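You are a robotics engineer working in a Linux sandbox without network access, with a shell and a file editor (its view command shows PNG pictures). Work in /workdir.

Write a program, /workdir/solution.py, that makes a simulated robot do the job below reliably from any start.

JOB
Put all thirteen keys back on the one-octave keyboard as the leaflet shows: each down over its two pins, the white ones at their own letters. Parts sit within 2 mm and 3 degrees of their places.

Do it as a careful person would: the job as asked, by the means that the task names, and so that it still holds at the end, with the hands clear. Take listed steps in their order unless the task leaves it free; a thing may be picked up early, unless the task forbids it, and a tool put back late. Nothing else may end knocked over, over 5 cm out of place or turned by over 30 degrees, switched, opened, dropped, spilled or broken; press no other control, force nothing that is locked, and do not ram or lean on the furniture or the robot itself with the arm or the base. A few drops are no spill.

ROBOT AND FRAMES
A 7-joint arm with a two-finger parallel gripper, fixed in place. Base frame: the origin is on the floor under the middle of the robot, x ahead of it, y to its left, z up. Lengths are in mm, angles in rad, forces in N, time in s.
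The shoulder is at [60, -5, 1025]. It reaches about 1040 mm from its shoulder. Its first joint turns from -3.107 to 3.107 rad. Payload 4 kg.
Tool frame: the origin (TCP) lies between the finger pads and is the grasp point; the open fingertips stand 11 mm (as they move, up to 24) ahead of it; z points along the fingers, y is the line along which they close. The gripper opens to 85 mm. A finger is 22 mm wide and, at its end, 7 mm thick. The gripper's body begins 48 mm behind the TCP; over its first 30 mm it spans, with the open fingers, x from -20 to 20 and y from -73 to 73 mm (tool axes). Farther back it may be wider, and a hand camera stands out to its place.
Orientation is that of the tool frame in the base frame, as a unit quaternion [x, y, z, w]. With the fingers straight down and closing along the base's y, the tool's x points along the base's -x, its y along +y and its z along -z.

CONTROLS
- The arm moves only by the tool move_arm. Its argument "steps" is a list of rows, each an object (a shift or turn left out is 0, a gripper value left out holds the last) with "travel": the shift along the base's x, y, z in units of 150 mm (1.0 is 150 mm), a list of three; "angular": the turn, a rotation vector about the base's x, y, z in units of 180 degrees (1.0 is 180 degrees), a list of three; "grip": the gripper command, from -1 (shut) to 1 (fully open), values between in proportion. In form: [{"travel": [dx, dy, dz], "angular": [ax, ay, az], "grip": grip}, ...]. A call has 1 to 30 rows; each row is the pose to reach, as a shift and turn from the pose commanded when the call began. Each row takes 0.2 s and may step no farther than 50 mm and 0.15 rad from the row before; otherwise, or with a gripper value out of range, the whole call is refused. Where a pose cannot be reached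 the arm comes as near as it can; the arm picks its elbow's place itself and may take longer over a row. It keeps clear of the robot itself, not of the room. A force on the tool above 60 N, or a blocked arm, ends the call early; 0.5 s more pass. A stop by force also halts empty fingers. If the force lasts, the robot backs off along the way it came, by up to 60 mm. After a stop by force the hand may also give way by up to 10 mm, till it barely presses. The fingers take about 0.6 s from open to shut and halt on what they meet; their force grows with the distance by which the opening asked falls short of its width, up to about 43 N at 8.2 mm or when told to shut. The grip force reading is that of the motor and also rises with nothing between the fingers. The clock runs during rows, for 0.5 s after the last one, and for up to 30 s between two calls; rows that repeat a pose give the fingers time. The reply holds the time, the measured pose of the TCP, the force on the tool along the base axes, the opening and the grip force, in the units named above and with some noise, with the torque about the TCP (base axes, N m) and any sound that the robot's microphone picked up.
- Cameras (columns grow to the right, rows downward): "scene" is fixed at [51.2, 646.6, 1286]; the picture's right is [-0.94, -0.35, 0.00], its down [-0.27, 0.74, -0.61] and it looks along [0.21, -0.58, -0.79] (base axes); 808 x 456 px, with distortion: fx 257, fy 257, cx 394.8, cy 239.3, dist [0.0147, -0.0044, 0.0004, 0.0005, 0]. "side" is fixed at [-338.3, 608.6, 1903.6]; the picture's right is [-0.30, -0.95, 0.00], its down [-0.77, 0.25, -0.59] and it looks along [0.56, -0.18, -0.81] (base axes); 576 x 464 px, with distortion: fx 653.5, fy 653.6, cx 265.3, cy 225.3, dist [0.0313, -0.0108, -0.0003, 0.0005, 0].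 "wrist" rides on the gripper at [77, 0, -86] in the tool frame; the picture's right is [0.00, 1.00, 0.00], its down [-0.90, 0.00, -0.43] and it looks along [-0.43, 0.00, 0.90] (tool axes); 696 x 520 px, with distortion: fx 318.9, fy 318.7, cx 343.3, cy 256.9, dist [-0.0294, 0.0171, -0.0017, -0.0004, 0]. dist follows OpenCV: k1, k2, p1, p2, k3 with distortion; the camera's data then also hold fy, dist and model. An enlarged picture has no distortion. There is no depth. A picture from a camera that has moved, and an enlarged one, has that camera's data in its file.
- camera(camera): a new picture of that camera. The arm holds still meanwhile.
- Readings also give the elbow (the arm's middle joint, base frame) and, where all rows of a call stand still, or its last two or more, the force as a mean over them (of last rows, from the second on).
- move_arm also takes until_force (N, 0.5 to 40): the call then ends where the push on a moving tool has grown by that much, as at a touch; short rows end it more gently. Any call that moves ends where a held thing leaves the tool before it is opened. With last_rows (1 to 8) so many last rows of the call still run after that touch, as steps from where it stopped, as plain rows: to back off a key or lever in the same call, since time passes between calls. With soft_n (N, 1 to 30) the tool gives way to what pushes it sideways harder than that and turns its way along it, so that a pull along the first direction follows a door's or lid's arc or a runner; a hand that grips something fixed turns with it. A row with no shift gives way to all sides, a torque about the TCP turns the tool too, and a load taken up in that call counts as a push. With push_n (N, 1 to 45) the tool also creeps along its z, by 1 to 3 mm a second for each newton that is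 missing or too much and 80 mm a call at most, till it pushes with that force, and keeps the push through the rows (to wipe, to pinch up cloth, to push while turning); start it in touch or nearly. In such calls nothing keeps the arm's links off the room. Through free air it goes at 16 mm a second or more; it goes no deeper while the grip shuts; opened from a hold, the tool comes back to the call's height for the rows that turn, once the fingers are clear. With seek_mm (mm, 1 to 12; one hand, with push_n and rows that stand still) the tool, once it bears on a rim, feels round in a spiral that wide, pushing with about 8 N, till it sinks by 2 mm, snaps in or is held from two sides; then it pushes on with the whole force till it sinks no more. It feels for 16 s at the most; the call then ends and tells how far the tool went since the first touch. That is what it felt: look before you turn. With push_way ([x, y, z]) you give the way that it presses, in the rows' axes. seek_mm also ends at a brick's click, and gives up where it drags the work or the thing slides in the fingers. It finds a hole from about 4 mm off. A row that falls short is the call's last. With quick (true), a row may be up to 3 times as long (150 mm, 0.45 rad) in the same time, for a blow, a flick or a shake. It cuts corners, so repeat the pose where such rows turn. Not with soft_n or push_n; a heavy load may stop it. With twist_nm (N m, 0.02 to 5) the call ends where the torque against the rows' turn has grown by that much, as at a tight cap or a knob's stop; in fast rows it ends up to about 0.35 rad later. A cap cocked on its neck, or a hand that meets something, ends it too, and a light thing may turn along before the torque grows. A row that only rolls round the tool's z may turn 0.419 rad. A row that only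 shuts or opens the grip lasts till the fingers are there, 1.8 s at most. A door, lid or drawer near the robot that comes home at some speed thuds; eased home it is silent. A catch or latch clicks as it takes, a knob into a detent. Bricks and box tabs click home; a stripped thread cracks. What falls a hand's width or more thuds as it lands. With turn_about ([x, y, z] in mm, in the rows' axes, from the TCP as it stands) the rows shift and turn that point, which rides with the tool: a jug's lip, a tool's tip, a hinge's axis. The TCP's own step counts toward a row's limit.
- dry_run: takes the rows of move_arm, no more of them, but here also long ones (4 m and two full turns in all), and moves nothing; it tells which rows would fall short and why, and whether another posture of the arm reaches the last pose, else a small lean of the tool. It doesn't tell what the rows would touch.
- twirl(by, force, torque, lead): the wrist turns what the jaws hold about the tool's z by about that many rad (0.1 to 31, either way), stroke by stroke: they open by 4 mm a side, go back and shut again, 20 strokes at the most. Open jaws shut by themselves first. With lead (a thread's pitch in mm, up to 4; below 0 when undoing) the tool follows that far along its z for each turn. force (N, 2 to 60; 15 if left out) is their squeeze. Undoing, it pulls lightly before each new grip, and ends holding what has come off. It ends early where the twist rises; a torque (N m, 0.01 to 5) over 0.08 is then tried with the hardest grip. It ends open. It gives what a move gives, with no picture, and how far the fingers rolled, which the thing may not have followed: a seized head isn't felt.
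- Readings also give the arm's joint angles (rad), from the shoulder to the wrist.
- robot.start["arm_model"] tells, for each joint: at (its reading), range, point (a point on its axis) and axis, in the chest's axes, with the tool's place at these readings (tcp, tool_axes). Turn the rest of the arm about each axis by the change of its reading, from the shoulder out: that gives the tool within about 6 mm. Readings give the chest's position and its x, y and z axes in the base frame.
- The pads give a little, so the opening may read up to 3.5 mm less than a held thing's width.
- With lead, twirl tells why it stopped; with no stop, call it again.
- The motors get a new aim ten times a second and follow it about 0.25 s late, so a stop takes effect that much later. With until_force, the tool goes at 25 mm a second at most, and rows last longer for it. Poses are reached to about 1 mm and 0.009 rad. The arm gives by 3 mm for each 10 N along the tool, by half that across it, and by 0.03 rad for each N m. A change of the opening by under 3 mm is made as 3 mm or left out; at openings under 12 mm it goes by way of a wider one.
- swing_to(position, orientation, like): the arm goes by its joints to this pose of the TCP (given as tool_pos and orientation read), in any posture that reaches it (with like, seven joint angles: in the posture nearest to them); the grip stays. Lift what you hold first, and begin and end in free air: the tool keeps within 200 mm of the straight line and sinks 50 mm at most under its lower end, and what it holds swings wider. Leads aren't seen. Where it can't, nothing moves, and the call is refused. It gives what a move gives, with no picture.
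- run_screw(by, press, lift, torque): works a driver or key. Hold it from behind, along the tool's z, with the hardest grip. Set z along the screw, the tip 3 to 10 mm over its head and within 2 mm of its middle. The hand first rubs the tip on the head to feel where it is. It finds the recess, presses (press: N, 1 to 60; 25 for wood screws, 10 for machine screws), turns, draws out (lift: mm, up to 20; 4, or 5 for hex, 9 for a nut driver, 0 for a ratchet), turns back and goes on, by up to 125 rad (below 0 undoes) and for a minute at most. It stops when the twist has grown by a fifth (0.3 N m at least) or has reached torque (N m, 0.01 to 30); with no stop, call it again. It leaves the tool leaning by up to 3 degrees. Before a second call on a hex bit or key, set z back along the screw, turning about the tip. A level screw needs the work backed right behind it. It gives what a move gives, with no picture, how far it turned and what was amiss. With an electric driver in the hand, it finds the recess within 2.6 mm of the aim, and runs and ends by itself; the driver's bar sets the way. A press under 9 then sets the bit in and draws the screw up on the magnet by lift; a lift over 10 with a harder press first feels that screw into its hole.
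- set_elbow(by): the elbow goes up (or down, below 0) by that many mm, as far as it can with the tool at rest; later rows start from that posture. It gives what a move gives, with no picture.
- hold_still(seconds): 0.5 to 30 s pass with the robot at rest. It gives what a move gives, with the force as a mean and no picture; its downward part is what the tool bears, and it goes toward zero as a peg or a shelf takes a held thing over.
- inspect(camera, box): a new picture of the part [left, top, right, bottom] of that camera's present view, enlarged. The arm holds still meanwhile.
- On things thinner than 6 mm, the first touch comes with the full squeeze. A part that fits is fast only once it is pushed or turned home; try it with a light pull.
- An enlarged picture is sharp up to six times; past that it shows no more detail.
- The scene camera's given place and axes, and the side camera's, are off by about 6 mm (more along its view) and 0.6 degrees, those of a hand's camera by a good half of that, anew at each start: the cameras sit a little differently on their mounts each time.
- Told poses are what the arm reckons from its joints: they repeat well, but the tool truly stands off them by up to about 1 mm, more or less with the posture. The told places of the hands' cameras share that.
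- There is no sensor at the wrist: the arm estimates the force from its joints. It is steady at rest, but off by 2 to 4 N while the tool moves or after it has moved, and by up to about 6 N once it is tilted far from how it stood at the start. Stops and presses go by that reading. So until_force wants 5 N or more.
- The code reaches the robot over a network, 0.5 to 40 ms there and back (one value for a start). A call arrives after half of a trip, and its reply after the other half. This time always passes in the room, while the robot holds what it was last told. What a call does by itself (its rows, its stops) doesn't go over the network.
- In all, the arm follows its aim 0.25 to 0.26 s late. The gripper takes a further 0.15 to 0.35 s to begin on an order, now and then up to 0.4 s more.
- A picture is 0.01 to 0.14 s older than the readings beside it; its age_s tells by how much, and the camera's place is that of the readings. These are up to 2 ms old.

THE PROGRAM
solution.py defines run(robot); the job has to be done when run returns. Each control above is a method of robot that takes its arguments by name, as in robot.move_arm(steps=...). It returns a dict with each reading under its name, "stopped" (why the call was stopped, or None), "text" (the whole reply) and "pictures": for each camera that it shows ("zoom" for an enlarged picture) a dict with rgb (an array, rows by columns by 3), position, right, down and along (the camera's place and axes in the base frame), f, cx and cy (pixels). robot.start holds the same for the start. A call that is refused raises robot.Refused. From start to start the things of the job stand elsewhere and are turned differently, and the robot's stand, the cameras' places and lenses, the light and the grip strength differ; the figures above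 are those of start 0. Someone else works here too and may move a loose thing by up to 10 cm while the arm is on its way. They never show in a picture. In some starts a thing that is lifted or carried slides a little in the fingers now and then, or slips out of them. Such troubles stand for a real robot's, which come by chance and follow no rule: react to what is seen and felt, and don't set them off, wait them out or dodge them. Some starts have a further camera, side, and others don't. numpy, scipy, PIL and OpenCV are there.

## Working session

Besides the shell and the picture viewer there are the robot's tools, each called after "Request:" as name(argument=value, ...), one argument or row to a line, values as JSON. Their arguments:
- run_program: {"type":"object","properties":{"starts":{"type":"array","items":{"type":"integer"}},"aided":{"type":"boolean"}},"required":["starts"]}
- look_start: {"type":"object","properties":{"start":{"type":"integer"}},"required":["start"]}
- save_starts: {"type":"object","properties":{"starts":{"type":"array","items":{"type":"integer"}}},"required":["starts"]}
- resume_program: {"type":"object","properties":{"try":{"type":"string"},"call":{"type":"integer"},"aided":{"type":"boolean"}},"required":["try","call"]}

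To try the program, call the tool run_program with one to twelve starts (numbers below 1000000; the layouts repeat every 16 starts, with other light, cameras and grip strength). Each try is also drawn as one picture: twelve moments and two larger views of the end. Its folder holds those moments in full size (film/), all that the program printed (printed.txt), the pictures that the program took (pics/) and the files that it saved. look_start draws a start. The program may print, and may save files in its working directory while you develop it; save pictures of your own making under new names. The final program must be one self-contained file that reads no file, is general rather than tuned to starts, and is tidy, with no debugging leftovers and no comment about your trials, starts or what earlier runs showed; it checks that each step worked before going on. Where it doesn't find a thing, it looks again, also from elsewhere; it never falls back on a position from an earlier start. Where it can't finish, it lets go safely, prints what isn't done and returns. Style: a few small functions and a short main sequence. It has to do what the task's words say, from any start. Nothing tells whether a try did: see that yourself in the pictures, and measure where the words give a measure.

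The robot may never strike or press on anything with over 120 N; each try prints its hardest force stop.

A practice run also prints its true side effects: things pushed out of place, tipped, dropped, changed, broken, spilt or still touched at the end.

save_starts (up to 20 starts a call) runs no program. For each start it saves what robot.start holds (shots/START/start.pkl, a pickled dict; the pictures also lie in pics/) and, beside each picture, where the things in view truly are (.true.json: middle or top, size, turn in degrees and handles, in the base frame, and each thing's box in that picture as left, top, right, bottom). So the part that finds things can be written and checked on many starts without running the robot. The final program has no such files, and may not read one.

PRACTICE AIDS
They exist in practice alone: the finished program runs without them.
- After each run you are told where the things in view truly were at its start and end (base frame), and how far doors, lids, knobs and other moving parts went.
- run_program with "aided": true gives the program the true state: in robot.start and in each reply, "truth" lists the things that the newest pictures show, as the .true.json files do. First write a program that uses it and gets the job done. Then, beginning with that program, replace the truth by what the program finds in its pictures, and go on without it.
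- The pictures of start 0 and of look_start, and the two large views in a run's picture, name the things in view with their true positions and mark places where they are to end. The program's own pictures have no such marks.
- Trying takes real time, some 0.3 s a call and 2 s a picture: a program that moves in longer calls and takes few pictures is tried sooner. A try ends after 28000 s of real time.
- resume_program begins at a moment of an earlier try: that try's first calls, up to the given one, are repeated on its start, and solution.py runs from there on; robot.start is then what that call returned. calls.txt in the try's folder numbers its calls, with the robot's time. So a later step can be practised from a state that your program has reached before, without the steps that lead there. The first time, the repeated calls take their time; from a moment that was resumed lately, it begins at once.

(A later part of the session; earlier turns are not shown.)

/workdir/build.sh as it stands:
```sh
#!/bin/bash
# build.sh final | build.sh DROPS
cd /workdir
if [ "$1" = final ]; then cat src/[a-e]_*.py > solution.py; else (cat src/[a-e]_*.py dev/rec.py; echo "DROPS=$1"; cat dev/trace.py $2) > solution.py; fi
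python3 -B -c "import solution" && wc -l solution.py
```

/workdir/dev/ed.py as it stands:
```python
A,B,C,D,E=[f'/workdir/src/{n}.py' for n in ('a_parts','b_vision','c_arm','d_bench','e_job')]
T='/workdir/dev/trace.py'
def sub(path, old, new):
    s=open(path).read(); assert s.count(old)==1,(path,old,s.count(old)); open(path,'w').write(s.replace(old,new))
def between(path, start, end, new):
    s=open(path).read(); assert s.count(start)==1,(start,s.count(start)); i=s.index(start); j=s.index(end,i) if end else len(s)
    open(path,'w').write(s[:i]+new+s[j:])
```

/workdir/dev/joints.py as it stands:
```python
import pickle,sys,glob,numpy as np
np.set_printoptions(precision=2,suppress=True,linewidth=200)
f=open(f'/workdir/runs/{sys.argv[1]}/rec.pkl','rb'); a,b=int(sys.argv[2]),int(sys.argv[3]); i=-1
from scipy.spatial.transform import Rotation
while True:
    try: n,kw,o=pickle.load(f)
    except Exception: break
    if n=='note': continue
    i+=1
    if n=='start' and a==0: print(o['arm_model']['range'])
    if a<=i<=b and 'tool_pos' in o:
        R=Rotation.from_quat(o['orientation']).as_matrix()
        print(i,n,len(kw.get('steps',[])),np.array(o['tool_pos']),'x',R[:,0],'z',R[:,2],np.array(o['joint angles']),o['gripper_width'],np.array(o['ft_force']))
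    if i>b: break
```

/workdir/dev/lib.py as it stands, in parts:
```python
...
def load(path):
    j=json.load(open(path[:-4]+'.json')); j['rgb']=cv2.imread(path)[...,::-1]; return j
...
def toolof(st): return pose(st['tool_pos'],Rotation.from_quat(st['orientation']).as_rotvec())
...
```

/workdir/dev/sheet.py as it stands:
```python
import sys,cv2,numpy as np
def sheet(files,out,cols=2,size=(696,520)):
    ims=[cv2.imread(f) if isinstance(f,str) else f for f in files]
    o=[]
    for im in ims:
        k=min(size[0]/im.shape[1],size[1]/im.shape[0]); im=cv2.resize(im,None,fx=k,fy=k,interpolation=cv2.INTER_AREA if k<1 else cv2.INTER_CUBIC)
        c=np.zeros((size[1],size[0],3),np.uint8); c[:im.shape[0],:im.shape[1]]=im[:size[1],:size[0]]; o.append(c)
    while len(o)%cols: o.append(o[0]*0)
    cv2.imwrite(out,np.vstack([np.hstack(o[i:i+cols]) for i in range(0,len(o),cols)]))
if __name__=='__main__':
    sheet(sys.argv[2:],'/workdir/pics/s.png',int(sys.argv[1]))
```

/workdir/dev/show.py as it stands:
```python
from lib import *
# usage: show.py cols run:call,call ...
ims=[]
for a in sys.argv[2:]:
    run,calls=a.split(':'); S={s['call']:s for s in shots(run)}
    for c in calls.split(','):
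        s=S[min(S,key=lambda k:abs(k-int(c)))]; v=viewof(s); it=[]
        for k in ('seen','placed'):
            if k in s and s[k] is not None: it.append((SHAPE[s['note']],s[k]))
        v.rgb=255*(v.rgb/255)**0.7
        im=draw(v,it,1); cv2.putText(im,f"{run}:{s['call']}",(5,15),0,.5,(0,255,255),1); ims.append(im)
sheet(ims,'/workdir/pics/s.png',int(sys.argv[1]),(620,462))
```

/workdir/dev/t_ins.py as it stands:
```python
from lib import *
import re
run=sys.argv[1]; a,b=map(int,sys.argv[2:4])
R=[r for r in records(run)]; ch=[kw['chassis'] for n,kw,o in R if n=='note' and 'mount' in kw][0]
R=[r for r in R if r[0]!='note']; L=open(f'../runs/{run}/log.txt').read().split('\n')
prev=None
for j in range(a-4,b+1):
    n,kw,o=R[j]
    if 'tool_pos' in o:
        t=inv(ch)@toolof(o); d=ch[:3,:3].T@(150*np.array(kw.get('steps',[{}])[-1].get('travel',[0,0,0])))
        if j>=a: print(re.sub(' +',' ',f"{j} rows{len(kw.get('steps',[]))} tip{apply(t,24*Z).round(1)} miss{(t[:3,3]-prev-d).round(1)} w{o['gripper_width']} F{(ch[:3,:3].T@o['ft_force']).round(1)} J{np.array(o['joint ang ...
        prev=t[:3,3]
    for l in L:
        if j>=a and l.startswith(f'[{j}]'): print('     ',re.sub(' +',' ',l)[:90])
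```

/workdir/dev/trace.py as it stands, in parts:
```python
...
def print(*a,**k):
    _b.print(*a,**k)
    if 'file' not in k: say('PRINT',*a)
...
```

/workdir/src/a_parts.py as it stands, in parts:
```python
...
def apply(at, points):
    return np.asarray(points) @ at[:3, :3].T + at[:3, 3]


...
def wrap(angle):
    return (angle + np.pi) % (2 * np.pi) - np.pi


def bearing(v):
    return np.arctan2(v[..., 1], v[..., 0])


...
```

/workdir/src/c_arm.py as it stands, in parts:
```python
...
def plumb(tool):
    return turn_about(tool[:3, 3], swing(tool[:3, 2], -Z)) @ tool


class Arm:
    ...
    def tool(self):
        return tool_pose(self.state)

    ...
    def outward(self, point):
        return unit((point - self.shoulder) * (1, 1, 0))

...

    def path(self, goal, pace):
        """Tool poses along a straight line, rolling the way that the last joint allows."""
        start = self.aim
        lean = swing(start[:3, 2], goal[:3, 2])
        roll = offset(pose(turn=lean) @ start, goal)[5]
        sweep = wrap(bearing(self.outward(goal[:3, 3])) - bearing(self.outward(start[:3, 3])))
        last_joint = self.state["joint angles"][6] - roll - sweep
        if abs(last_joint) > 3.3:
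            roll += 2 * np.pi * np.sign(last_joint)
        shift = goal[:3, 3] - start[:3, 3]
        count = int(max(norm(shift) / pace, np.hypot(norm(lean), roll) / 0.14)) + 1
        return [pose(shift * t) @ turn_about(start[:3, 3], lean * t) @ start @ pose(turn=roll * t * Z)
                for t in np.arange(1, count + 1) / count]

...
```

```bash
cd /workdir/dev; python3 t_ins.py 034_start8007 325 350 | grep -v "chassis\|held\|#" | cut -c1-90; python3 t_ins.py 034_start8017 358 390 | grep -v "chassis\|held\|#" | cut -c1-90; python3 show.py 3 '034*8007:327,348,357' '034*8017:360,381,397'
```

```text
325 rows0 tip[23.2 22.9 77.9] miss[0. 0. 0.] w11.6 F[-1. -1.9 -0.8] J[ 1.09 0.89 0.31 1.18
328 rows7 tip[22.8 8.1 56.2] miss[ 0.3 -0.1 -0.7] w11.6 F[-0.2 -1.9 0. ] J[ 1.1 0.91 0.3 1
329 rows9 tip[22. 8. 52.5] miss[-0.8 -0.3 12.2] w11.6 F[ 0.8 -1. -1.2] J[ 1.11 0.92 0.31 1
330 rows2 tip[22.3 8.7 79.9] miss[0.2 0.8 0.4] w11.6 F[-0.1 -1.4 -0.5] J[ 1.1 0.89 0.31 1.
331 rows2 tip[23.1 21.5 76.6] miss[ 0.3 -0.8 -0.3] w11.6 F[ 0.8 -0.3 -0.3] J[ 1.07 0.89 0.
332 rows0 tip[23. 21.5 76.9] miss[-0.1 -0.1 0.3] w11.6 F[ 0.7 -0.4 -0.5] J[ 1.07 0.88 0.3 
335 rows6 tip[23.5 7.5 56.1] miss[ 0.3 -0.4 -0.7] w11.6 F[-0.7 -0.4 -0.5] J[ 1.09 0.91 0.2
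336 rows9 tip[22.5 7.7 52. ] miss[-0.9 0.1 11.8] w11.6 F[ 0.1 -1. 0.4] J[ 1.09 0.92 0.29 1
337 rows2 tip[23.3 8. 80.3] miss[0.8 0.4 0.9] w11.6 F[-0.8 -0.9 -1. ] J[ 1.08 0.88 0.29 1.
338 rows2 tip[23.5 22.1 77.3] miss[ 0. -0.2 0.3] w11.6 F[ 0.3 -1.4 -0.8] J[ 1.06 0.88 0.29
339 rows0 tip[23.4 22.1 76.8] miss[-0.1 0. -0.5] w11.6 F[-0.1 -1.3 -0.8] J[ 1.06 0.89 0.29
342 rows6 tip[24. 7.8 56.1] miss[ 0.2 -0.3 -0.5] w11.6 F[-0.7 -0.4 -0.8] J[ 1.08 0.91 0.29
343 rows9 tip[23.3 8.4 53.2] miss[-0.8 0.6 13. ] w11.6 F[-1.1 -0.7 -0.2] J[ 1.07 0.92 0.29
344 rows2 tip[23.9 7.9 79.5] miss[ 0.6 -0.4 0.1] w11.6 F[-0.2 0.1 -0.8] J[ 1.07 0.88 0.29 
345 rows2 tip[23.4 22.1 76.6] miss[ 0.3 0.3 -0.1] w11.6 F[-0. -2. -0.2] J[ 1.05 0.88 0.29 
346 rows0 tip[23.4 22.1 76.6] miss[0. 0. 0.] w11.6 F[ 0. -1.8 -0.3] J[ 1.05 0.88 0.29 1.19
349 rows6 tip[22. 7.9 56.1] miss[-0.2 -0.2 -0.6] w11.6 F[ 0.4 -1.2 -0.4] J[ 1.07 0.91 0.28
350 rows9 tip[21.8 8. 40.1] miss[-0.4 0.1 -0.1] w11.6 F[-0.2 -0.8 0.6] J[ 1.07 0.94 0.28 1
      [350] let go [459.8 450. 786.2] yaw -130.7 pitch -0.2 roll -0.1
358 rows0 tip[-73.5 21.4 78.8] miss[ 0.2 -0.1 -0.2] w11.7 F[-0.1 -1.1 -1.1] J[ 0.63 0.8 -0
361 rows6 tip[-74.5 8.8 59.8] miss[-0.7 0.3 -0.2] w11.7 F[-0.1 -0.3 -0.1] J[ 0.58 0.83 -0.
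362 rows11 tip[-73. 8.7 53.4] miss[ 1.3 -0. 13.6] w11.7 F[-0.4 0.3 0.3] J[ 0.58 0.84 -0.35
363 rows2 tip[-73.6 9.1 74.5] miss[-0.6 0.4 -0.3] w11.7 F[-0.6 0.5 -1.1] J[ 0.58 0.81 -0.3
364 rows2 tip[-74.7 23.2 80.3] miss[-0.5 -0. 0.6] w11.7 F[-0.1 0.7 0.4] J[ 0.59 0.81 -0.37
365 rows0 tip[-74.6 23. 80.4] miss[ 0.1 -0.2 0.1] w11.7 F[-0.1 0.7 0.1] J[ 0.59 0.81 -0.37
368 rows7 tip[-74. 8.6 58. ] miss[ 0.3 0.1 -1. ] w11.7 F[ 1. -0. -0.2] J[ 0.57 0.84 -0.37 
369 rows11 tip[-73.6 8.9 53.7] miss[ 0.4 0.4 14. ] w11.7 F[0.2 0.4 0.5] J[ 0.57 0.85 -0.36
370 rows2 tip[-73.9 8.1 73.5] miss[-0.3 -0.8 -0. ] w11.7 F[0.1 0.2 0.3] J[ 0.56 0.82 -0.37
371 rows2 tip[-73.8 22.5 78.3] miss[-0. 0.3 -0.3] w11.7 F[ 0. -0.2 0. ] J[ 0.58 0.81 -0.38
372 rows0 tip[-73.8 22.6 78.2] miss[-0.1 0.1 -0.1] w11.7 F[-0.2 -0.4 0. ] J[ 0.58 0.81 -0.
375 rows6 tip[-73.1 8.2 57.5] miss[-0.3 -0.1 -0.8] w11.7 F[-0.4 1.3 -0.5] J[ 0.55 0.84 -0.
376 rows11 tip[-72.6 8.8 52.4] miss[ 0.4 0.7 13.1] w11.7 F[ 0.5 -0.2 -1.6] J[ 0.56 0.85 -0
377 rows2 tip[-72.9 8.4 74.2] miss[-0.4 -0.4 0.7] w11.7 F[ 0. -1.3 -0.5] J[ 0.55 0.82 -0.3
378 rows2 tip[-73.6 22.2 79.2] miss[0.2 0.1 0.3] w11.7 F[ 0.5 -0.7 -0.7] J[ 0.57 0.81 -0.3
379 rows0 tip[-73.8 22. 78.9] miss[-0.2 -0.3 -0.3] w11.7 F[ 0.5 -1. -0.6] J[ 0.57 0.81 -0.
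382 rows7 tip[-75. 7.4 57.1] miss[-0.2 -0.4 -0.7] w11.7 F[ 2.4 -1.8 0.1] J[ 0.53 0.85 -0.3
383 rows10 tip[-74. 7.1 53.8] miss[ 0.9 -0.5 13.6] w11.7 F[ 1.4 -1.1 0.8] J[ 0.54 0.86 -0.
384 rows2 tip[-74.4 7.1 73.1] miss[-0.4 0.1 0.5] w11.7 F[ 0.4 -0.4 -0.5] J[ 0.53 0.83 -0.4
385 rows2 tip[-74. 22.1 77.6] miss[ 0.1 0. -0.3] w11.7 F[ 0.8 0.4 -1.2] J[ 0.56 0.82 -0.4 
386 rows0 tip[-74.1 22.1 77.5] miss[-0.1 0. -0.1] w11.7 F[ 0.7 0.2 -1. ] J[ 0.56 0.82 -0.4
389 rows6 tip[-74.4 9.4 57. ] miss[-0.5 0.3 -0.5] w11.7 F[ 0.9 0.6 -0.6] J[ 0.54 0.85 -0.4
390 rows10 tip[-73.2 8.7 40.5] miss[ 0.8 -0.7 0.3] w11.7 F[ 1.7 -1.3 -0.2] J[ 0.54 0.87 -0
      [390] let go [426.9 415.4 786.1] yaw 55.8 pitch -0.1 roll -0.3
```

View /workdir/pics/s.png

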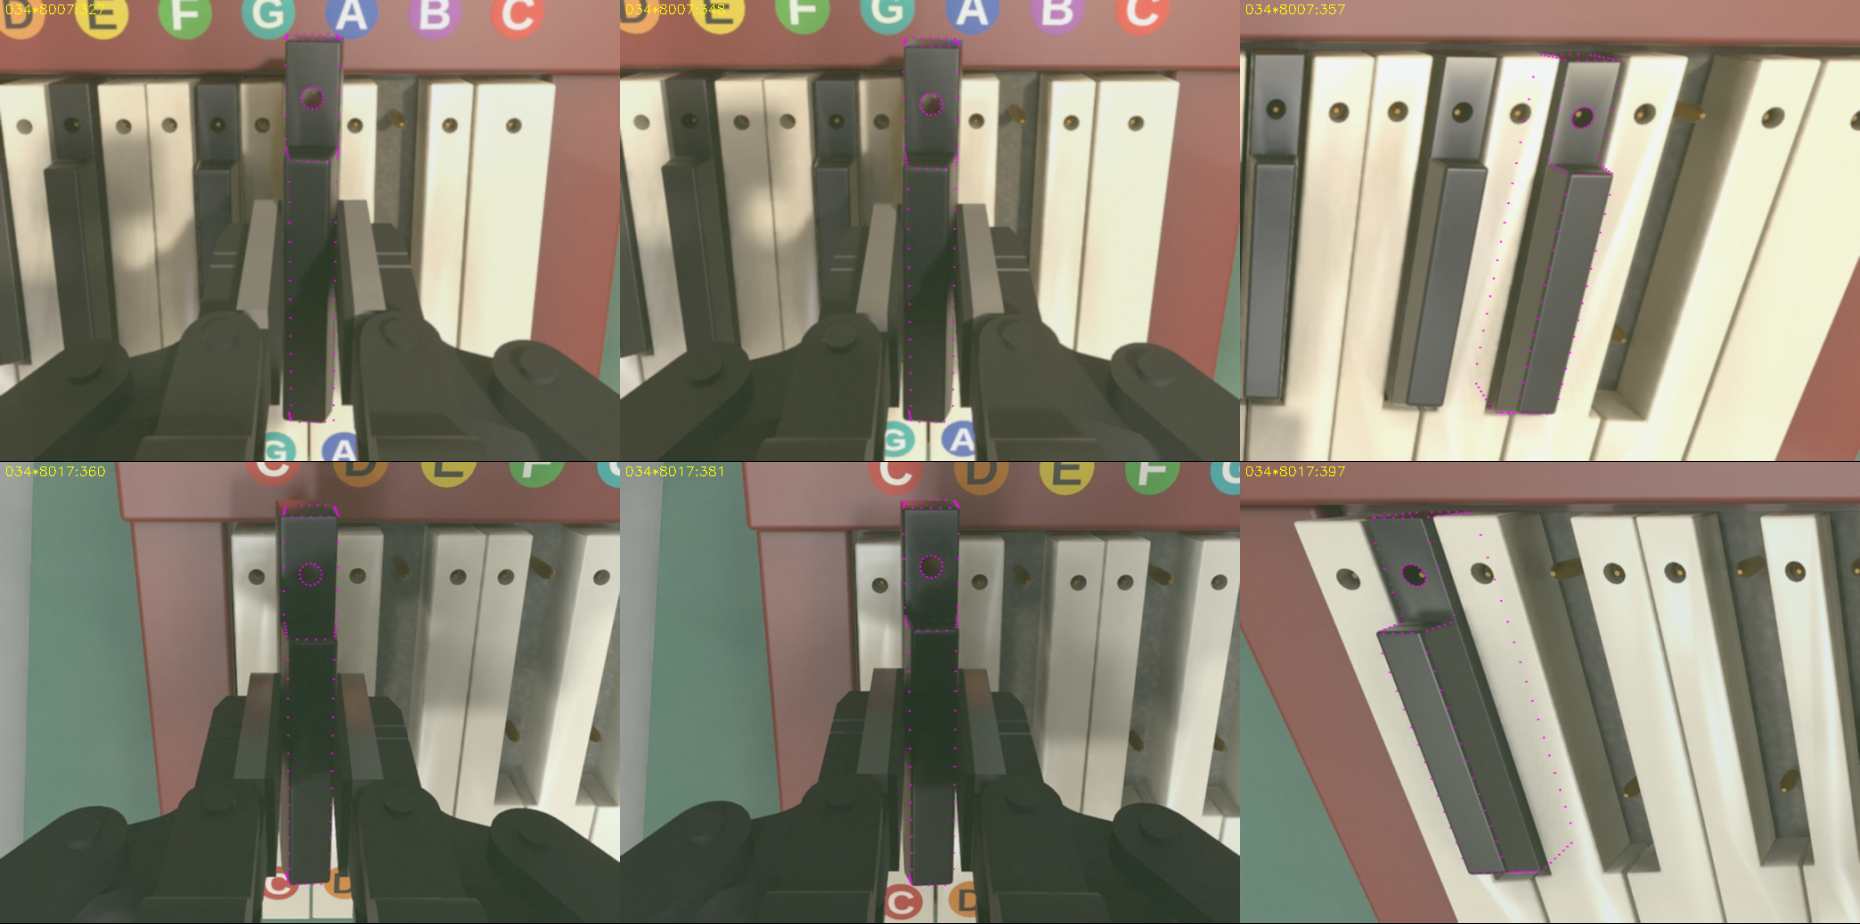

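```bash
cd /workdir; cat > dev/blocks.py <<'EOF'
import re,glob,sys
nums=lambda s:[float(x) for x in re.findall(r'-?\d+\.\d*(?:e-?\d+)?',s)]
tot={True:0,False:0}
for d in sorted(sum((glob.glob('/workdir/runs/'+a) for a in sys.argv[1:]),[])):
    try: L=[l[l.index(']')+1:].strip() for l in open(d+'/log.txt')]
    except Exception: continue
    seq=[]; state=None
    for l in L:
        if l.startswith('picked'): seq=[]; state=None
        elif l.startswith('held'):
            if state=='blocked': seq.append(nums(l)[4])
            state='held'
        elif l.startswith('# move') and state=='held' and 'force' in l: state='blocked'
        elif l.startswith('let go'): state=None; yaw=nums(l)[3]
        elif l.startswith('placed') and seq is not None:
            n=l.split(' True')[0].split(' False')[0][7:]; tot['#' in n]+=1
            if seq: print(d[-13:],n,'yaw',round(yaw),seq)
            seq=None
print(tot)
EOF
python3 dev/blocks.py '018*' '02[167]*' '03*'
```

```text
018_start5034 F# yaw -45 [0.04]
018_start5034 A# yaw -45 [0.06]
018_start6001 F# yaw 55 [-0.07]
018_start6001 A# yaw 56 [0.22]
018_start6011 G# yaw 21 [-0.03]
021_start7020 C# yaw -45 [-0.0]
026_start7105 A# yaw 56 [-0.31]
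030_start7156 A# yaw -158 [0.54]
032_start7173 F# yaw -127 [0.07]
032_start7173 G# yaw -128 [-0.13, -0.05, 0.01]
033_start8001 G# yaw 56 [-0.01]
033_start8003 A# yaw -46 [-0.04]
034_start8007 G# yaw -131 [1.13, 0.81, -0.0]
034_start8017 C# yaw 56 [-0.56, -0.61, -0.97, -0.02]
{True: 145, False: 228}
```

```bash
cd /workdir/dev; cat > t_tw.py <<'EOF'
from lib import *
import os
def states(d):
    f=open(d+'/rec.pkl','rb'); out=[]
    while True:
        try: n,kw,o=pickle.load(f)
        except Exception: return out
        if n=='start': rng=o['arm_model']['range']
        if 'tool_pos' in o and n=='move_arm': out.append((toolof(o),np.array(o['joint angles']),o['text']))
if not os.path.exists('tw.pkl'): pickle.dump({d[-13:]:states(d) for d in sorted(glob.glob('../runs/02[167]*')+glob.glob('../runs/03[34]*'))},open('tw.pkl','wb'))
D=pickle.load(open('tw.pkl','rb'))
class R: start=pickle.load(open('/workdir/shots/0/start.pkl','rb'))
a=Arm(R); print(np.array(R.start['arm_model']['range']).T)
def twist(tool):
    w=apply(tool,a.wrist)-a.shoulder
    return bearing((w-np.sqrt(max(a.span**2-w@w,0))*Z)@tool[:3,:3])
S=[s for v in D.values() for s in v]
T=np.array([twist(s[0]) for s in S]); J=np.array([s[1] for s in S]); sl=np.array([s[0][2,2]>-.85 for s in S])
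old=np.array([bearing(a.outward(s[0][:3,3])@plumb(s[0])[:3,:3]) for s in S])
for name,t in (('new',T),('old',old)):
  for sg in (1,-1):
    e=J[:,6]-sg*t; m=np.angle(np.exp(1j*e).mean()); e=wrap(e-m)
    if e.std()<1: print(name,sg,round(m,2),'vertical',np.percentile(e[~sl],[0,1,50,99,100]),'slant',np.percentile(e[sl],[0,5,25,50,75,95,100]))
for k,v in D.items():
    for i,s in enumerate(v):
        if 'out of reach' in s[2] or 'limit' in s[2]: print(k,i,v[i-1][1],s[1],'z',round(v[i-1][0][2,2],2),round(s[0][2,2],2),[l for l in s[2].split('\n') if 'out of reach' in l][0][46:170])
EOF
python3 t_tw.py | cut -c1-260; python3 joints.py 034_start8017 186 207 | cut -c1-130
```

```text
[[-3.05 -2.2  -3.05  0.03 -3.05 -2.04 -3.05]
 [ 3.05  2.2   3.05  2.53  3.05  2.04  3.05]]
new 1 -0.05 vertical [-1.12 -0.37  0.01  0.54  0.83] slant [-3.14 -2.37 -1.55 -0.12  0.27  1.48  3.13]
old 1 -0.02 vertical [-0.92 -0.42 -0.02  0.49  0.76] slant [-3.14 -3.12 -1.58 -0.07  0.95  1.98  3.14]
021_start7020 163 [ 2.11  0.73  1.01  2.21 -2.6  -0.25 -1.76] [ 2.24  0.67  1.22  2.16 -2.94 -0.36 -1.33] z -0.71 -0.72 : row 2 (row 2: the arm would meet the robot's body; short by 10.0 mm and 0.0 rad)
021_start7020 165 [ 2.67  0.53  1.43  1.62 -2.92 -1.18 -1.32] [ 2.67  0.52  1.43  1.63 -2.91 -1.17 -1.31] z -0.71 -0.72 : row 1 (row 1: the arm would meet the robot's body; short by 21.0 mm and 0.122 rad)
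021_start7020 166 [ 2.67  0.52  1.43  1.63 -2.91 -1.17 -1.31] [ 2.67  0.52  1.43  1.63 -2.91 -1.17 -1.31] z -0.72 -0.72 : row 1 (row 1: the arm would meet the robot's body; short by 24.0 mm and 0.14 rad)
021_start7020 169 [ 2.67  0.52  1.43  1.62 -2.91 -1.18 -1.31] [ 2.67  0.51  1.43  1.63 -2.91 -1.17 -1.31] z -0.72 -0.72 : row 1 (row 1: the arm would meet the robot's body; short by 23.0 mm and 0.122 rad)
021_start7020 177 [ 2.67  0.51  1.43  1.63 -2.9  -1.17 -1.31] [ 2.69  0.52  1.51  1.66 -2.98 -1.13 -1.02] z -0.72 -0.74 : row 2 (row 2: the arm would meet the robot's body; short by 4.0 mm and 0.07 rad)
021_start7020 178 [ 2.69  0.52  1.51  1.66 -2.98 -1.13 -1.02] [ 2.69  0.53  1.57  1.69 -3.05 -1.1  -1.07] z -0.74 -0.77 : row 2 (row 2: the arm would meet the robot's body; short by 9.0 mm and 0.122 rad)
021_start7020 181 [ 2.68  0.53  1.53  1.62 -3.04 -1.17 -1.1 ] [ 2.68  0.53  1.55  1.63 -3.06 -1.16 -1.15] z -0.76 -0.77 : row 1 (row 1: the arm would meet the robot's body; short by 6.0 mm and 0.07 rad)
021_start7020 184 [ 2.68  0.54  1.54  1.62 -3.06 -1.17 -1.15] [ 2.68  0.53  1.54  1.62 -3.06 -1.17 -1.15] z -0.77 -0.77 : row 1 (row 1: the arm would meet the robot's body; short by 31.0 mm and 0.087 rad)
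021_start7020 185 [ 2.68  0.53  1.54  1.62 -3.06 -1.17 -1.15] [ 2.68  0.53  1.54  1.62 -3.06 -1.17 -1.15] z -0.77 -0.77 : row 1 (row 1: the arm would meet the robot's body; short by 32.0 mm and 0.087 rad)
021_start7020 188 [ 2.68  0.53  1.54  1.61 -3.06 -1.18 -1.15] [ 2.68  0.53  1.54  1.62 -3.06 -1.18 -1.15] z -0.77 -0.77 : row 1 (row 1: the arm would meet the robot's body; short by 32.0 mm and 0.087 rad)
021_start7020 191 [ 2.68  0.53  1.54  1.62 -3.06 -1.18 -1.15] [ 2.68  0.53  1.54  1.62 -3.06 -1.17 -1.16] z -0.77 -0.77 : row 1 (row 1: the arm would meet the robot's body; short by 16.0 mm and 0.122 rad)
021_start7020 192 [ 2.68  0.53  1.54  1.62 -3.06 -1.17 -1.16] [ 2.68  0.53  1.54  1.62 -3.06 -1.17 -1.16] z -0.77 -0.77 : row 1 (row 1: the arm would meet the robot's body; short by 17.0 mm and 0.14 rad)
021_start7020 195 [ 2.67  0.53  1.54  1.61 -3.06 -1.18 -1.16] [ 2.67  0.53  1.54  1.61 -3.06 -1.18 -1.16] z -0.77 -0.77 : row 1 (row 1: the arm would meet the robot's body; short by 17.0 mm and 0.14 rad)
021_start7020 198 [ 2.68  0.53  1.54  1.61 -3.06 -1.18 -1.16] [ 2.68  0.53  1.54  1.61 -3.06 -1.18 -1.16] z -0.77 -0.77 : row 1 (row 1: the arm would meet the robot's body; short by 22.0 mm and 0.14 rad)
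021_start7020 199 [ 2.68  0.53  1.54  1.61 -3.06 -1.18 -1.16] [ 2.68  0.53  1.54  1.61 -3.06 -1.18 -1.16] z -0.77 -0.77 : row 1 (row 1: the arm would meet the robot's body; short by 22.0 mm and 0.14 rad)
021_start7020 202 [ 2.68  0.53  1.54  1.61 -3.06 -1.18 -1.16] [ 2.68  0.53  1.54  1.61 -3.06 -1.18 -1.16] z -0.77 -0.77 : row 1 (row 1: the arm would meet the robot's body; short by 22.0 mm and 0.14 rad)
021_start7020 205 [ 2.67  0.53  1.54  1.61 -3.06 -1.18 -1.16] [ 2.67  0.53  1.54  1.61 -3.06 -1.18 -1.16] z -0.77 -0.77 : row 1 (row 1: the arm would meet the robot's body; short by 26.0 mm and 0.14 rad)
021_start7020 206 [ 2.67  0.53  1.54  1.61 -3.06 -1.18 -1.16] [ 2.67  0.53  1.54  1.61 -3.06 -1.18 -1.16] z -0.77 -0.77 : row 1 (row 1: the arm would meet the robot's body; short by 26.0 mm and 0.14 rad)
021_start7020 209 [ 2.68  0.53  1.54  1.61 -3.06 -1.18 -1.16] [ 2.68  0.53  1.54  1.61 -3.06 -1.18 -1.16] z -0.77 -0.77 : row 1 (row 1: the arm would meet the robot's body; short by 26.0 mm and 0.14 rad)
021_start7020 212 [ 2.68  0.53  1.54  1.61 -3.06 -1.18 -1.16] [ 2.68  0.53  1.54  1.61 -3.06 -1.18 -1.16] z -0.77 -0.77 : row 1 (row 1: the arm would meet the robot's body; short by 11.0 mm and 0.14 rad)
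021_start7020 213 [ 2.68  0.53  1.54  1.61 -3.06 -1.18 -1.16] [ 2.68  0.53  1.54  1.61 -3.06 -1.18 -1.16] z -0.77 -0.77 : row 1 (row 1: the arm would meet the robot's body; short by 11.0 mm and 0.14 rad)
021_start7020 216 [ 2.68  0.53  1.54  1.61 -3.06 -1.18 -1.16] [ 2.68  0.53  1.54  1.61 -3.06 -1.18 -1.16] z -0.77 -0.77 : row 1 (row 1: the arm would meet the robot's body; short by 11.0 mm and 0.14 rad)
021_start7020 219 [ 2.68  0.53  1.54  1.61 -3.06 -1.18 -1.16] [ 2.68  0.53  1.54  1.61 -3.06 -1.18 -1.16] z -0.77 -0.77 : row 1 (row 1: the arm would meet the robot's body; short by 17.0 mm and 0.14 rad)
021_start7020 220 [ 2.68  0.53  1.54  1.61 -3.06 -1.18 -1.16] [ 2.68  0.53  1.54  1.61 -3.06 -1.18 -1.16] z -0.77 -0.77 : row 1 (row 1: the arm would meet the robot's body; short by 17.0 mm and 0.14 rad)
021_start7020 223 [ 2.68  0.53  1.54  1.61 -3.06 -1.18 -1.16] [ 2.68  0.53  1.54  1.61 -3.06 -1.18 -1.16] z -0.77 -0.77 : row 1 (row 1: the arm would meet the robot's body; short by 18.0 mm and 0.14 rad)
021_start7020 226 [ 2.68  0.53  1.54  1.61 -3.06 -1.18 -1.16] [ 2.68  0.53  1.54  1.61 -3.06 -1.18 -1.16] z -0.77 -0.77 : row 1 (row 1: the arm would meet the robot's body; short by 23.0 mm and 0.14 rad)
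021_start7020 227 [ 2.68  0.53  1.54  1.61 -3.06 -1.18 -1.16] [ 2.68  0.53  1.54  1.61 -3.06 -1.18 -1.16] z -0.77 -0.77 : row 1 (row 1: the arm would meet the robot's body; short by 23.0 mm and 0.14 rad)
021_start7020 230 [ 2.68  0.53  1.54  1.61 -3.06 -1.18 -1.16] [ 2.68  0.53  1.54  1.61 -3.06 -1.18 -1.16] z -0.77 -0.77 : row 1 (row 1: the arm would meet the robot's body; short by 23.0 mm and 0.14 rad)
021_start7020 233 [ 2.68  0.53  1.54  1.61 -3.06 -1.18 -1.16] [ 2.68  0.53  1.54  1.61 -3.06 -1.18 -1.16] z -0.77 -0.77 : row 1 (row 1: the arm would meet the robot's body; short by 11.0 mm and 0.14 rad)
021_start7020 234 [ 2.68  0.53  1.54  1.61 -3.06 -1.18 -1.16] [ 2.68  0.53  1.54  1.61 -3.06 -1.18 -1.16] z -0.77 -0.77 : row 1 (row 1: the arm would meet the robot's body; short by 11.0 mm and 0.14 rad)
021_start7020 237 [ 2.68  0.53  1.54  1.61 -3.06 -1.18 -1.16] [ 2.68  0.53  1.54  1.61 -3.06 -1.18 -1.16] z -0.77 -0.77 : row 1 (row 1: the arm would meet the robot's body; short by 11.0 mm and 0.14 rad)
021_start7020 240 [ 2.68  0.53  1.54  1.61 -3.06 -1.18 -1.16] [ 2.68  0.53  1.54  1.61 -3.06 -1.18 -1.16] z -0.77 -0.77 : row 1 (row 1: the arm would meet the robot's body; short by 14.0 mm and 0.14 rad)
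021_start7020 241 [ 2.68  0.53  1.54  1.61 -3.06 -1.18 -1.16] [ 2.68  0.53  1.54  1.61 -3.06 -1.18 -1.16] z -0.77 -0.77 : row 1 (row 1: the arm would meet the robot's body; short by 14.0 mm and 0.14 rad)
021_start7020 244 [ 2.68  0.53  1.54  1.61 -3.06 -1.18 -1.16] [ 2.68  0.53  1.54  1.61 -3.06 -1.18 -1.16] z -0.77 -0.77 : row 1 (row 1: the arm would meet the robot's body; short by 14.0 mm and 0.14 rad)
021_start7020 247 [ 2.68  0.53  1.54  1.61 -3.06 -1.18 -1.16] [ 2.68  0.53  1.54  1.61 -3.06 -1.18 -1.16] z -0.77 -0.77 : row 1 (row 1: the arm would meet the robot's body; short by 18.0 mm and 0.14 rad)
021_start7020 248 [ 2.68  0.53  1.54  1.61 -3.06 -1.18 -1.16] [ 2.68  0.53  1.54  1.61 -3.06 -1.18 -1.16] z -0.77 -0.77 : row 1 (row 1: the arm would meet the robot's body; short by 18.0 mm and 0.14 rad)
021_start7020 251 [ 2.68  0.53  1.54  1.61 -3.06 -1.18 -1.16] [ 2.68  0.53  1.54  1.61 -3.06 -1.18 -1.16] z -0.77 -0.77 : row 1 (row 1: the arm would meet the robot's body; short by 18.0 mm and 0.14 rad)
021_start7020 254 [ 2.68  0.53  1.54  1.61 -3.06 -1.18 -1.16] [ 2.68  0.53  1.54  1.61 -3.06 -1.18 -1.16] z -0.77 -0.77 : row 1 (row 1: the arm would meet the robot's body; short by 33.0 mm and 0.122 rad)
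021_start7020 255 [ 2.68  0.53  1.54  1.61 -3.06 -1.18 -1.16] [ 2.68  0.53  1.54  1.61 -3.06 -1.18 -1.16] z -0.77 -0.77 : row 1 (row 1: the arm would meet the robot's body; short by 33.0 mm and 0.122 rad)
021_start7020 258 [ 2.68  0.53  1.54  1.61 -3.06 -1.18 -1.16] [ 2.68  0.53  1.54  1.61 -3.06 -1.18 -1.16] z -0.77 -0.77 : row 1 (row 1: the arm would meet the robot's body; short by 33.0 mm and 0.122 rad)
021_start7020 261 [ 2.68  0.53  1.54  1.61 -3.06 -1.18 -1.16] [ 2.68  0.53  1.54  1.61 -3.06 -1.18 -1.16] z -0.77 -0.77 : row 1 (row 1: the arm would meet the robot's body; short by 34.0 mm and 0.14 rad)
021_start7020 262 [ 2.68  0.53  1.54  1.61 -3.06 -1.18 -1.16] [ 2.68  0.53  1.54  1.61 -3.06 -1.18 -1.16] z -0.77 -0.77 : row 1 (row 1: the arm would meet the robot's body; short by 34.0 mm and 0.14 rad)
021_start7020 265 [ 2.68  0.53  1.54  1.61 -3.06 -1.18 -1.16] [ 2.68  0.53  1.54  1.61 -3.06 -1.18 -1.16] z -0.77 -0.77 : row 1 (row 1: the arm would meet the robot's body; short by 34.0 mm and 0.14 rad)
021_start7020 268 [ 2.68  0.53  1.54  1.61 -3.06 -1.18 -1.16] [ 2.68  0.53  1.54  1.61 -3.06 -1.18 -1.16] z -0.77 -0.77 : row 1 (row 1: the arm would meet the robot's body; short by 25.0 mm and 0.14 rad)
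021_start7020 269 [ 2.68  0.53  1.54  1.61 -3.06 -1.18 -1.16] [ 2.68  0.53  1.54  1.61 -3.06 -1.18 -1.16] z -0.77 -0.77 : row 1 (row 1: the arm would meet the robot's body; short by 25.0 mm and 0.14 rad)
021_start7020 272 [ 2.68  0.53  1.54  1.61 -3.06 -1.18 -1.16] [ 2.68  0.53  1.54  1.61 -3.06 -1.18 -1.16] z -0.77 -0.77 : row 1 (row 1: the arm would meet the robot's body; short by 25.0 mm and 0.14 rad)
021_start7020 275 [ 2.68  0.53  1.54  1.61 -3.06 -1.18 -1.16] [ 2.68  0.53  1.54  1.61 -3.06 -1.18 -1.16] z -0.77 -0.77 : row 1 (row 1: the arm would meet the robot's body; short by 29.0 mm and 0.14 rad)
021_start7020 276 [ 2.68  0.53  1.54  1.61 -3.06 -1.18 -1.16] [ 2.68  0.53  1.54  1.61 -3.06 -1.18 -1.16] z -0.77 -0.77 : row 1 (row 1: the arm would meet the robot's body; short by 29.0 mm and 0.14 rad)
021_start7020 279 [ 2.68  0.53  1.54  1.61 -3.06 -1.18 -1.16] [ 2.68  0.53  1.54  1.61 -3.06 -1.18 -1.16] z -0.77 -0.77 : row 1 (row 1: the arm would meet the robot's body; short by 29.0 mm and 0.14 rad)
021_start7020 282 [ 2.68  0.53  1.54  1.61 -3.06 -1.18 -1.16] [ 2.68  0.53  1.54  1.61 -3.06 -1.18 -1.16] z -0.77 -0.77 : row 1 (row 1: the arm would meet the robot's body; short by 10.0 mm and 0.14 rad)
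021_start7020 283 [ 2.68  0.53  1.54  1.61 -3.06 -1.18 -1.16] [ 2.68  0.53  1.54  1.61 -3.06 -1.18 -1.16] z -0.77 -0.77 : row 1 (row 1: the arm would meet the robot's body; short by 10.0 mm and 0.14 rad)
021_start7020 286 [ 2.68  0.53  1.54  1.61 -3.06 -1.18 -1.16] [ 2.68  0.53  1.54  1.61 -3.06 -1.18 -1.16] z -0.77 -0.77 : row 1 (row 1: the arm would meet the robot's body; short by 10.0 mm and 0.14 rad)
021_start7020 289 [ 2.68  0.53  1.54  1.61 -3.06 -1.18 -1.16] [ 2.68  0.53  1.54  1.61 -3.06 -1.18 -1.16] z -0.77 -0.77 : row 1 (row 1: the arm would meet the robot's body; short by 14.0 mm and 0.14 rad)
021_start7020 290 [ 2.68  0.53  1.54  1.61 -3.06 -1.18 -1.16] [ 2.68  0.53  1.54  1.61 -3.06 -1.18 -1.16] z -0.77 -0.77 : row 1 (row 1: the arm would meet the robot's body; short by 14.0 mm and 0.14 rad)
021_start7037 54 [ 1.57  1.8   2.37  2.12 -1.41  1.58 -3.06] [ 1.44  1.96  2.56  2.13 -1.5   1.81 -3.07] z -0.71 -0.71 : row 1 (row 1: joint 7 at its end (1 is at the shoulder); short by 4.0 mm and 0.0 rad)
021_start7037 57 [ 1.48  1.87  2.5   2.12 -1.45  1.73 -3.05] [ 1.45  1.97  2.54  2.14 -1.51  1.8  -3.06] z -0.71 -0.71 : row 2 (row 2: joint 7 at its end (1 is at the shoulder); short by 20.0 mm and 0.0 rad)
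021_start7037 222 [ 2.62  1.59  2.04  2.25 -1.45  1.15 -2.91] [ 2.34  1.63  2.29  2.53 -1.6   1.51 -1.76] z -0.69 -0.71 : row 5 (row 5: joint 4 at its end (1 is at the shoulder); short by 6.0 mm and 0.035 rad)
021_start7037 223 [ 2.34  1.63  2.29  2.53 -1.6   1.51 -1.76] [ 2.28  1.7   2.39  2.52 -1.58  1.64 -1.76] z -0.71 -0.71 : row 1 (row 1: joint 4 at its end (1 is at the shoulder); short by 17.0 mm and 0.122 rad)
026_start7105 94 [ 0.41  1.03 -1.46  1.49  1.01  1.52  2.57] [ 0.2   1.85 -2.46  1.9   1.61  1.79  3.07] z -1.0 -0.77 : row 8 (row 8: joint 7 at its end (1 is at the shoulder); short by 4.0 mm and 0.122 rad)
026_start7105 95 [ 0.2   1.85 -2.46  1.9   1.61  1.79  3.07] [ 0.2   1.85 -2.45  1.9   1.61  1.79  3.06] z -0.77 -0.77 : row 1 (row 1: joint 7 at its end (1 is at the shoulder); short by 3.0 mm and 0.122 rad)
026_start7105 97 [ 0.16  1.62 -2.42  1.78  1.44  1.72  3.04] [ 0.37  1.27 -2.31  1.38  1.35  2.05  3.06] z -0.77 -0.96 : row 4 (row 4: joint 6, 7 at its end (1 is at the shoulder); short by 25.0 mm and 0.14 rad)
034_start8017 97 [ 2.35  1.59  2.08  2.02 -1.41  1.25 -3.06] [ 2.34  1.7   2.08  2.05 -1.5   1.3  -3.06] z -0.71 -0.71 : row 2 (row 2: joint 7 at its end (1 is at the shoulder); short by 9.0 mm and 0.017 rad)
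034_start8017 100 [ 2.33  1.63  2.12  2.01 -1.43  1.31 -3.06] [ 2.29  1.76  2.2   2.04 -1.52  1.43 -3.07] z -0.71 -0.71 : row 2 (row 2: joint 7 at its end (1 is at the shoulder); short by 18.0 mm and 0.0 rad)
186 move_arm 19 [258.  506.2 907.5] x [-0.97  0.23  0.  ] z [-0. -0. -1.] [ 1.39  0.68  0.35  1.36 -0.24  1.14  1.9 ] 18.0 [-0.1 -
187 move_arm 30 [305.9 469.4 907.1] x [ 0.39 -0.62 -0.68] z [-0.25  0.64 -0.73] [ 1.19  0.66  0.73  1.92 -1.42  1.17 -0.7 ] 18.0 [
188 move_arm 3 [307.  469.4 906.8] x [ 0.26 -0.66 -0.71] z [-0.26  0.66 -0.71] [ 1.16  0.67  0.72  1.93 -1.44  1.2  -0.81] 18.0 [0
189 move_arm 2 [307.2 468.6 884.4] x [ 0.26 -0.66 -0.71] z [-0.26  0.66 -0.71] [ 1.16  0.72  0.71  1.95 -1.49  1.19 -0.75] 18.0 [-
190 hold_still 0 [307.2 468.8 884.8] x [ 0.26 -0.66 -0.71] z [-0.26  0.66 -0.71] [ 1.16  0.72  0.71  1.95 -1.49  1.19 -0.75] 18.0 
192 move_arm 16 [306.9 470.4 849.4] x [ 0.26 -0.67 -0.69] z [-0.25  0.64 -0.72] [ 1.15  0.78  0.68  1.96 -1.55  1.17 -0.69] 18.0 [
193 move_arm 3 [306.8 470.3 848.5] x [ 0.26 -0.67 -0.69] z [-0.25  0.64 -0.72] [ 1.14  0.79  0.67  1.96 -1.55  1.17 -0.68] 22.0 [ 
194 move_arm 6 [318.2 441.2 881.3] x [ 0.26 -0.67 -0.69] z [-0.25  0.65 -0.72] [ 1.11  0.71  0.73  1.97 -1.45  1.22 -0.71] 22.0 [ 
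195 move_arm 3 [318.1 441.1 881.1] x [ 0.26 -0.67 -0.69] z [-0.25  0.64 -0.72] [ 1.11  0.71  0.73  1.97 -1.45  1.22 -0.71] 85.1 [-
196 hold_still 0 [318.1 441.1 881.1] x [ 0.26 -0.67 -0.69] z [-0.25  0.64 -0.72] [ 1.11  0.71  0.73  1.97 -1.45  1.22 -0.71] 85.1 
198 move_arm 3 [318.  440.8 928.1] x [ 0.26 -0.67 -0.69] z [-0.25  0.64 -0.72] [ 1.14  0.61  0.76  1.93 -1.35  1.22 -0.84] 85.1 [ 
199 move_arm 10 [278.3 458.1 927.4] x [-0.52 -0.86 -0.  ] z [ 0.01 -0.   -1.  ] [ 1.81  0.93  1.4   1.5  -0.91  1.47 -2.52] 85.1 [
200 move_arm 9 [249.6 470.3 927.9] x [-0.66 -0.26 -0.71] z [ 0.66  0.25 -0.71] [ 2.35  1.59  2.08  2.02 -1.41  1.25 -3.06] 85.1 [-
201 move_arm 3 [247.9 469.7 894.3] x [-0.66 -0.27 -0.7 ] z [ 0.66  0.26 -0.71] [ 2.34  1.7   2.08  2.05 -1.5   1.3  -3.06] 85.1 [-
202 move_arm 2 [247.8 469.3 926.9] x [-0.66 -0.27 -0.7 ] z [ 0.65  0.26 -0.71] [ 2.34  1.62  2.12  2.02 -1.44  1.31 -3.04] 85.1 [-
203 move_arm 2 [249.8 469.3 925.9] x [-0.66 -0.26 -0.7 ] z [ 0.66  0.25 -0.71] [ 2.33  1.63  2.12  2.01 -1.43  1.31 -3.06] 85.1 [-
204 move_arm 3 [250.7 469.3 902.8] x [-0.66 -0.26 -0.7 ] z [ 0.66  0.25 -0.71] [ 2.29  1.76  2.2   2.04 -1.52  1.43 -3.07] 85.1 [-
205 move_arm 4 [ 250.7  469.4 1005.8] x [-0.66 -0.26 -0.7 ] z [ 0.66  0.25 -0.71] [ 2.25  1.55  2.33  1.91 -1.35  1.49 -3.02] 85.1
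206 move_arm 8 [ 389.9  367.3 1124.9] x [-0.93 -0.36 -0.01] z [ 0.    0.01 -1.  ] [ 1.46  0.83  1.73  1.07 -0.94  2.01 -2.95] 85.1
207 swing_to 0 [ 352.5  327.5 1124.4] x [ 0.67  0.74 -0.  ] z [-0. -0. -1.] [ 0.83  0.3  -0.01  1.24  0.    1.59 -0.  ] 85.1 [0.5 
```

```bash
cd /workdir; cat > /tmp/e.py <<'EOF'
exec(open('/workdir/dev/ed.py').read())
sub(C,'''    def path(self, goal, pace):''','''    def twist(self, tool, near):
        """The last joint's angle at that pose if the tool were plumb and the elbow up, within half a turn of near."""
        return near + wrap(bearing(self.outward(tool[:3, 3]) @ plumb(tool)[:3, :3]) - near)

    def path(self, goal, pace):''')
between(C,'        sweep = wrap(','        if abs(last_joint)','''        last_joint = self.twist(goal, self.twist(start, self.state["joint angles"][6]) - roll)
''')
EOF
python3 /tmp/e.py; ./build.sh 0.4
```

```text
1377 solution.py
```

Request:
run_program(
  starts=[8017,7037,8036],
  aided=true,
)

```text
start 8017: the program ran to its end; ended at 596 s after 485 calls; force stops 0; side effects: none; picture: runs/035_start8017/film.png
truly, at the start (base frame, mm): keyboard chassis middle [475.0, 470.0, 764.0], turned 56.0 degrees; white key middle [557.0, 273.0, 755.0], turned -45.0 degrees; white key middle [245.0, 585.0, 755.0], turned -45.0 degrees; white key middle [631.0, 199.0, 755.0], turned -45.0 degrees; white key middle [171.0, 659.0, 755.0], turned -45.0 degrees; white key middle [281.0, 549.0, 755.0], turned -45.0 degrees; white key middle [594.0, 236.0, 755.0], turned -45.0 degrees; white key middle [208.0, 622.0, 755.0], turned -45.0 degrees; white key middle [520.0, 310.0, 755.0], turned -45.0 degrees; black key middle [301.0, 740.0, 761.0], turned -45.0 degrees;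 black key middle [344.0, 697.0, 761.0], turned -45.0 degrees; black key middle [386.0, 655.0, 761.0], turned -45.0 degrees; black key middle [637.0, 404.0, 761.0], turned -45.0 degrees; black key middle [683.0, 358.0, 761.0], turned -45.0 degrees
truly, at the end (base frame, mm): keyboard chassis middle [475.0, 470.0, 764.0], turned 56.0 degrees; white key middle [443.0, 392.0, 775.0], turned 56.0 degrees; white key middle [457.0, 411.0, 775.0], turned 56.0 degrees; white key middle [470.0, 431.0, 775.0], turned 56.0 degrees; white key middle [483.0, 450.0, 775.0], turned 56.0 degrees; white key middle [496.0, 470.0, 775.0], turned 56.0 degrees; white key middle [510.0, 489.0, 775.0], turned 56.0 degrees; white key middle [523.0, 509.0, 775.0], turned 56.0 degrees; white key middle [536.0, 529.0, 775.0], turned 56.0 degrees; black key middle [496.0, 517.0, 781.0], turned 56.0 degrees; black key middle [467.0, 472.0, 781.0], turned 56.0 degrees; black key middle [443.0, 438.0, 781.0], turned 56.0 degrees; black key middle [427.0, 415.0, 781.0], turned 56.0 degrees; black key middle [481.0, 495.0, 781.0], turned 55.0 degrees; work mat middle [447.0, 475.0, 743.0], turned -45.0 degrees; leaflet middle [628.0, 713.0, 873.0], turned -46.0 degrees
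G: injected drop
G#: injected drop
All thirteen keys are in their seats.

start 7037: the program ran to its end; ended at 698 s after 553 calls; force stops 0; side effects: none; picture: runs/035_start7037/film.png
truly, at the start (base frame, mm): keyboard chassis middle [378.0, 346.0, 764.0], turned -45.0 degrees; white key middle [477.0, 131.0, 755.0], turned -45.0 degrees; white key middle [163.0, 443.0, 755.0], turned -45.0 degrees; white key middle [564.0, 4.0, 754.0], turned -138.0 degrees; white key middle [89.0, 516.0, 755.0], turned -45.0 degrees; white key middle [200.0, 406.0, 755.0], turned -45.0 degrees; white key middle [514.0, 95.0, 755.0], turned -45.0 degrees; white key middle [126.0, 479.0, 755.0], turned -45.0 degrees; white key middle [440.0, 168.0, 755.0], turned -45.0 degrees; black key middle [219.0, 597.0, 761.0], turned -45.0 degrees; black key middle [262.0, 555.0, 761.0], turned -45.0 degrees; black key middle [304.0, 513.0, 761.0], turned -45.0 degrees; black key middle [556.0, 262.0, 761.0], turned -45.0 degrees; black key middle [602.0, 217.0, 761.0], turned -45.0 degrees; work mat middle [366.0, 333.0, 743.0], turned -45.0 degrees
truly, at the end (base frame, mm): keyboard chassis middle [378.0, 346.0, 764.0], turned -45.0 degrees; white key middle [308.0, 391.0, 775.0], turned -45.0 degrees; white key middle [324.0, 375.0, 775.0], turned -45.0 degrees; white key middle [340.0, 358.0, 775.0], turned -45.0 degrees; white key middle [357.0, 341.0, 775.0], turned -45.0 degrees; white key middle [374.0, 325.0, 775.0], turned -45.0 degrees; white key middle [390.0, 309.0, 775.0], turned -45.0 degrees; white key middle [407.0, 291.0, 775.0], turned -45.0 degrees; white key middle [424.0, 275.0, 775.0], turned -45.0 degrees; black key middle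 [401.0, 335.0, 781.0], turned -45.0 degrees; black key middle [420.0, 316.0, 781.0], turned -45.0 degrees; black key middle [332.0, 403.0, 781.0], turned -45.0 degrees; black key middle [352.0, 383.0, 781.0], turned -45.0 degrees; black key middle [382.0, 354.0, 781.0], turned -45.0 degrees; work mat middle [366.0, 333.0, 743.0], turned -45.0 degrees; leaflet middle [614.0, 505.0, 873.0], turned -44.0 degrees
C#: injected drop
F#: injected drop
G#: injected drop
All thirteen keys are in their seats.

start 8036: the program ran to its end; ended at 787 s after 592 calls; force stops 0; side effects: none; picture: runs/035_start8036/film.png
truly, at the start (base frame, mm): keyboard chassis middle [387.0, 298.0, 764.0], turned -158.0 degrees; white key middle [511.0, 101.0, 755.0], turned -44.0 degrees; white key middle [192.0, 407.0, 755.0], turned -44.0 degrees; white key middle [594.0, -15.0, 755.0], turned -11.0 degrees; white key middle [106.0, 500.0, 755.0], turned -66.0 degrees; white key middle [230.0, 371.0, 755.0], turned -44.0 degrees; white key middle [549.0, 65.0, 755.0], turned -44.0 degrees; white key middle [155.0, 443.0, 755.0], turned -44.0 degrees; white key middle [474.0, 137.0, 755.0], turned -44.0 degrees; black key middle [245.0, 562.0, 761.0], turned -44.0 degrees; black key middle [289.0, 521.0, 761.0], turned -44.0 degrees; black key middle [332.0, 479.0, 761.0], turned -44.0 degrees; black key middle [589.0, 234.0, 761.0], turned -44.0 degrees; black key middle [635.0, 189.0, 761.0], turned -44.0 degrees; work mat middle [397.0, 301.0, 743.0], turned -44.0 degrees
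truly, at the end (base frame, mm): keyboard chassis middle [387.0, 298.0, 764.0], turned -158.0 degrees; white key middle [457.0, 345.0, 775.0], turned -158.0 degrees; white key middle [435.0, 336.0, 775.0], turned -158.0 degrees; white key middle [413.0, 327.0, 775.0], turned -158.0 degrees; white key middle [392.0, 319.0, 775.0], turned -158.0 degrees; white key middle [370.0, 311.0, 775.0], turned -158.0 degrees; white key middle [348.0, 301.0, 775.0], turned -158.0 degrees; white key middle [325.0, 293.0, 775.0], turned -158.0 degrees; white key middle [304.0, 284.0, 775.0], turned -158.0 degrees; black key middle [343.0, 272.0, 781.0], turned -158.0 degrees; black key middle [368.0, 282.0, 781.0], turned -159.0 degrees; black key middle [432.0, 307.0, 781.0], turned -158.0 degrees; black key middle [458.0, 317.0, 781.0], turned -159.0 degrees; black key middle [393.0, 292.0, 781.0], turned -159.0 degrees; work mat middle [397.0, 301.0, 743.0], turned -44.0 degrees; leaflet middle [588.0, 549.0, 873.0], turned -45.0 degrees
C: injected drop
A: injected drop
D#: injected drop
G#: injected drop
All thirteen keys are in their seats.
```

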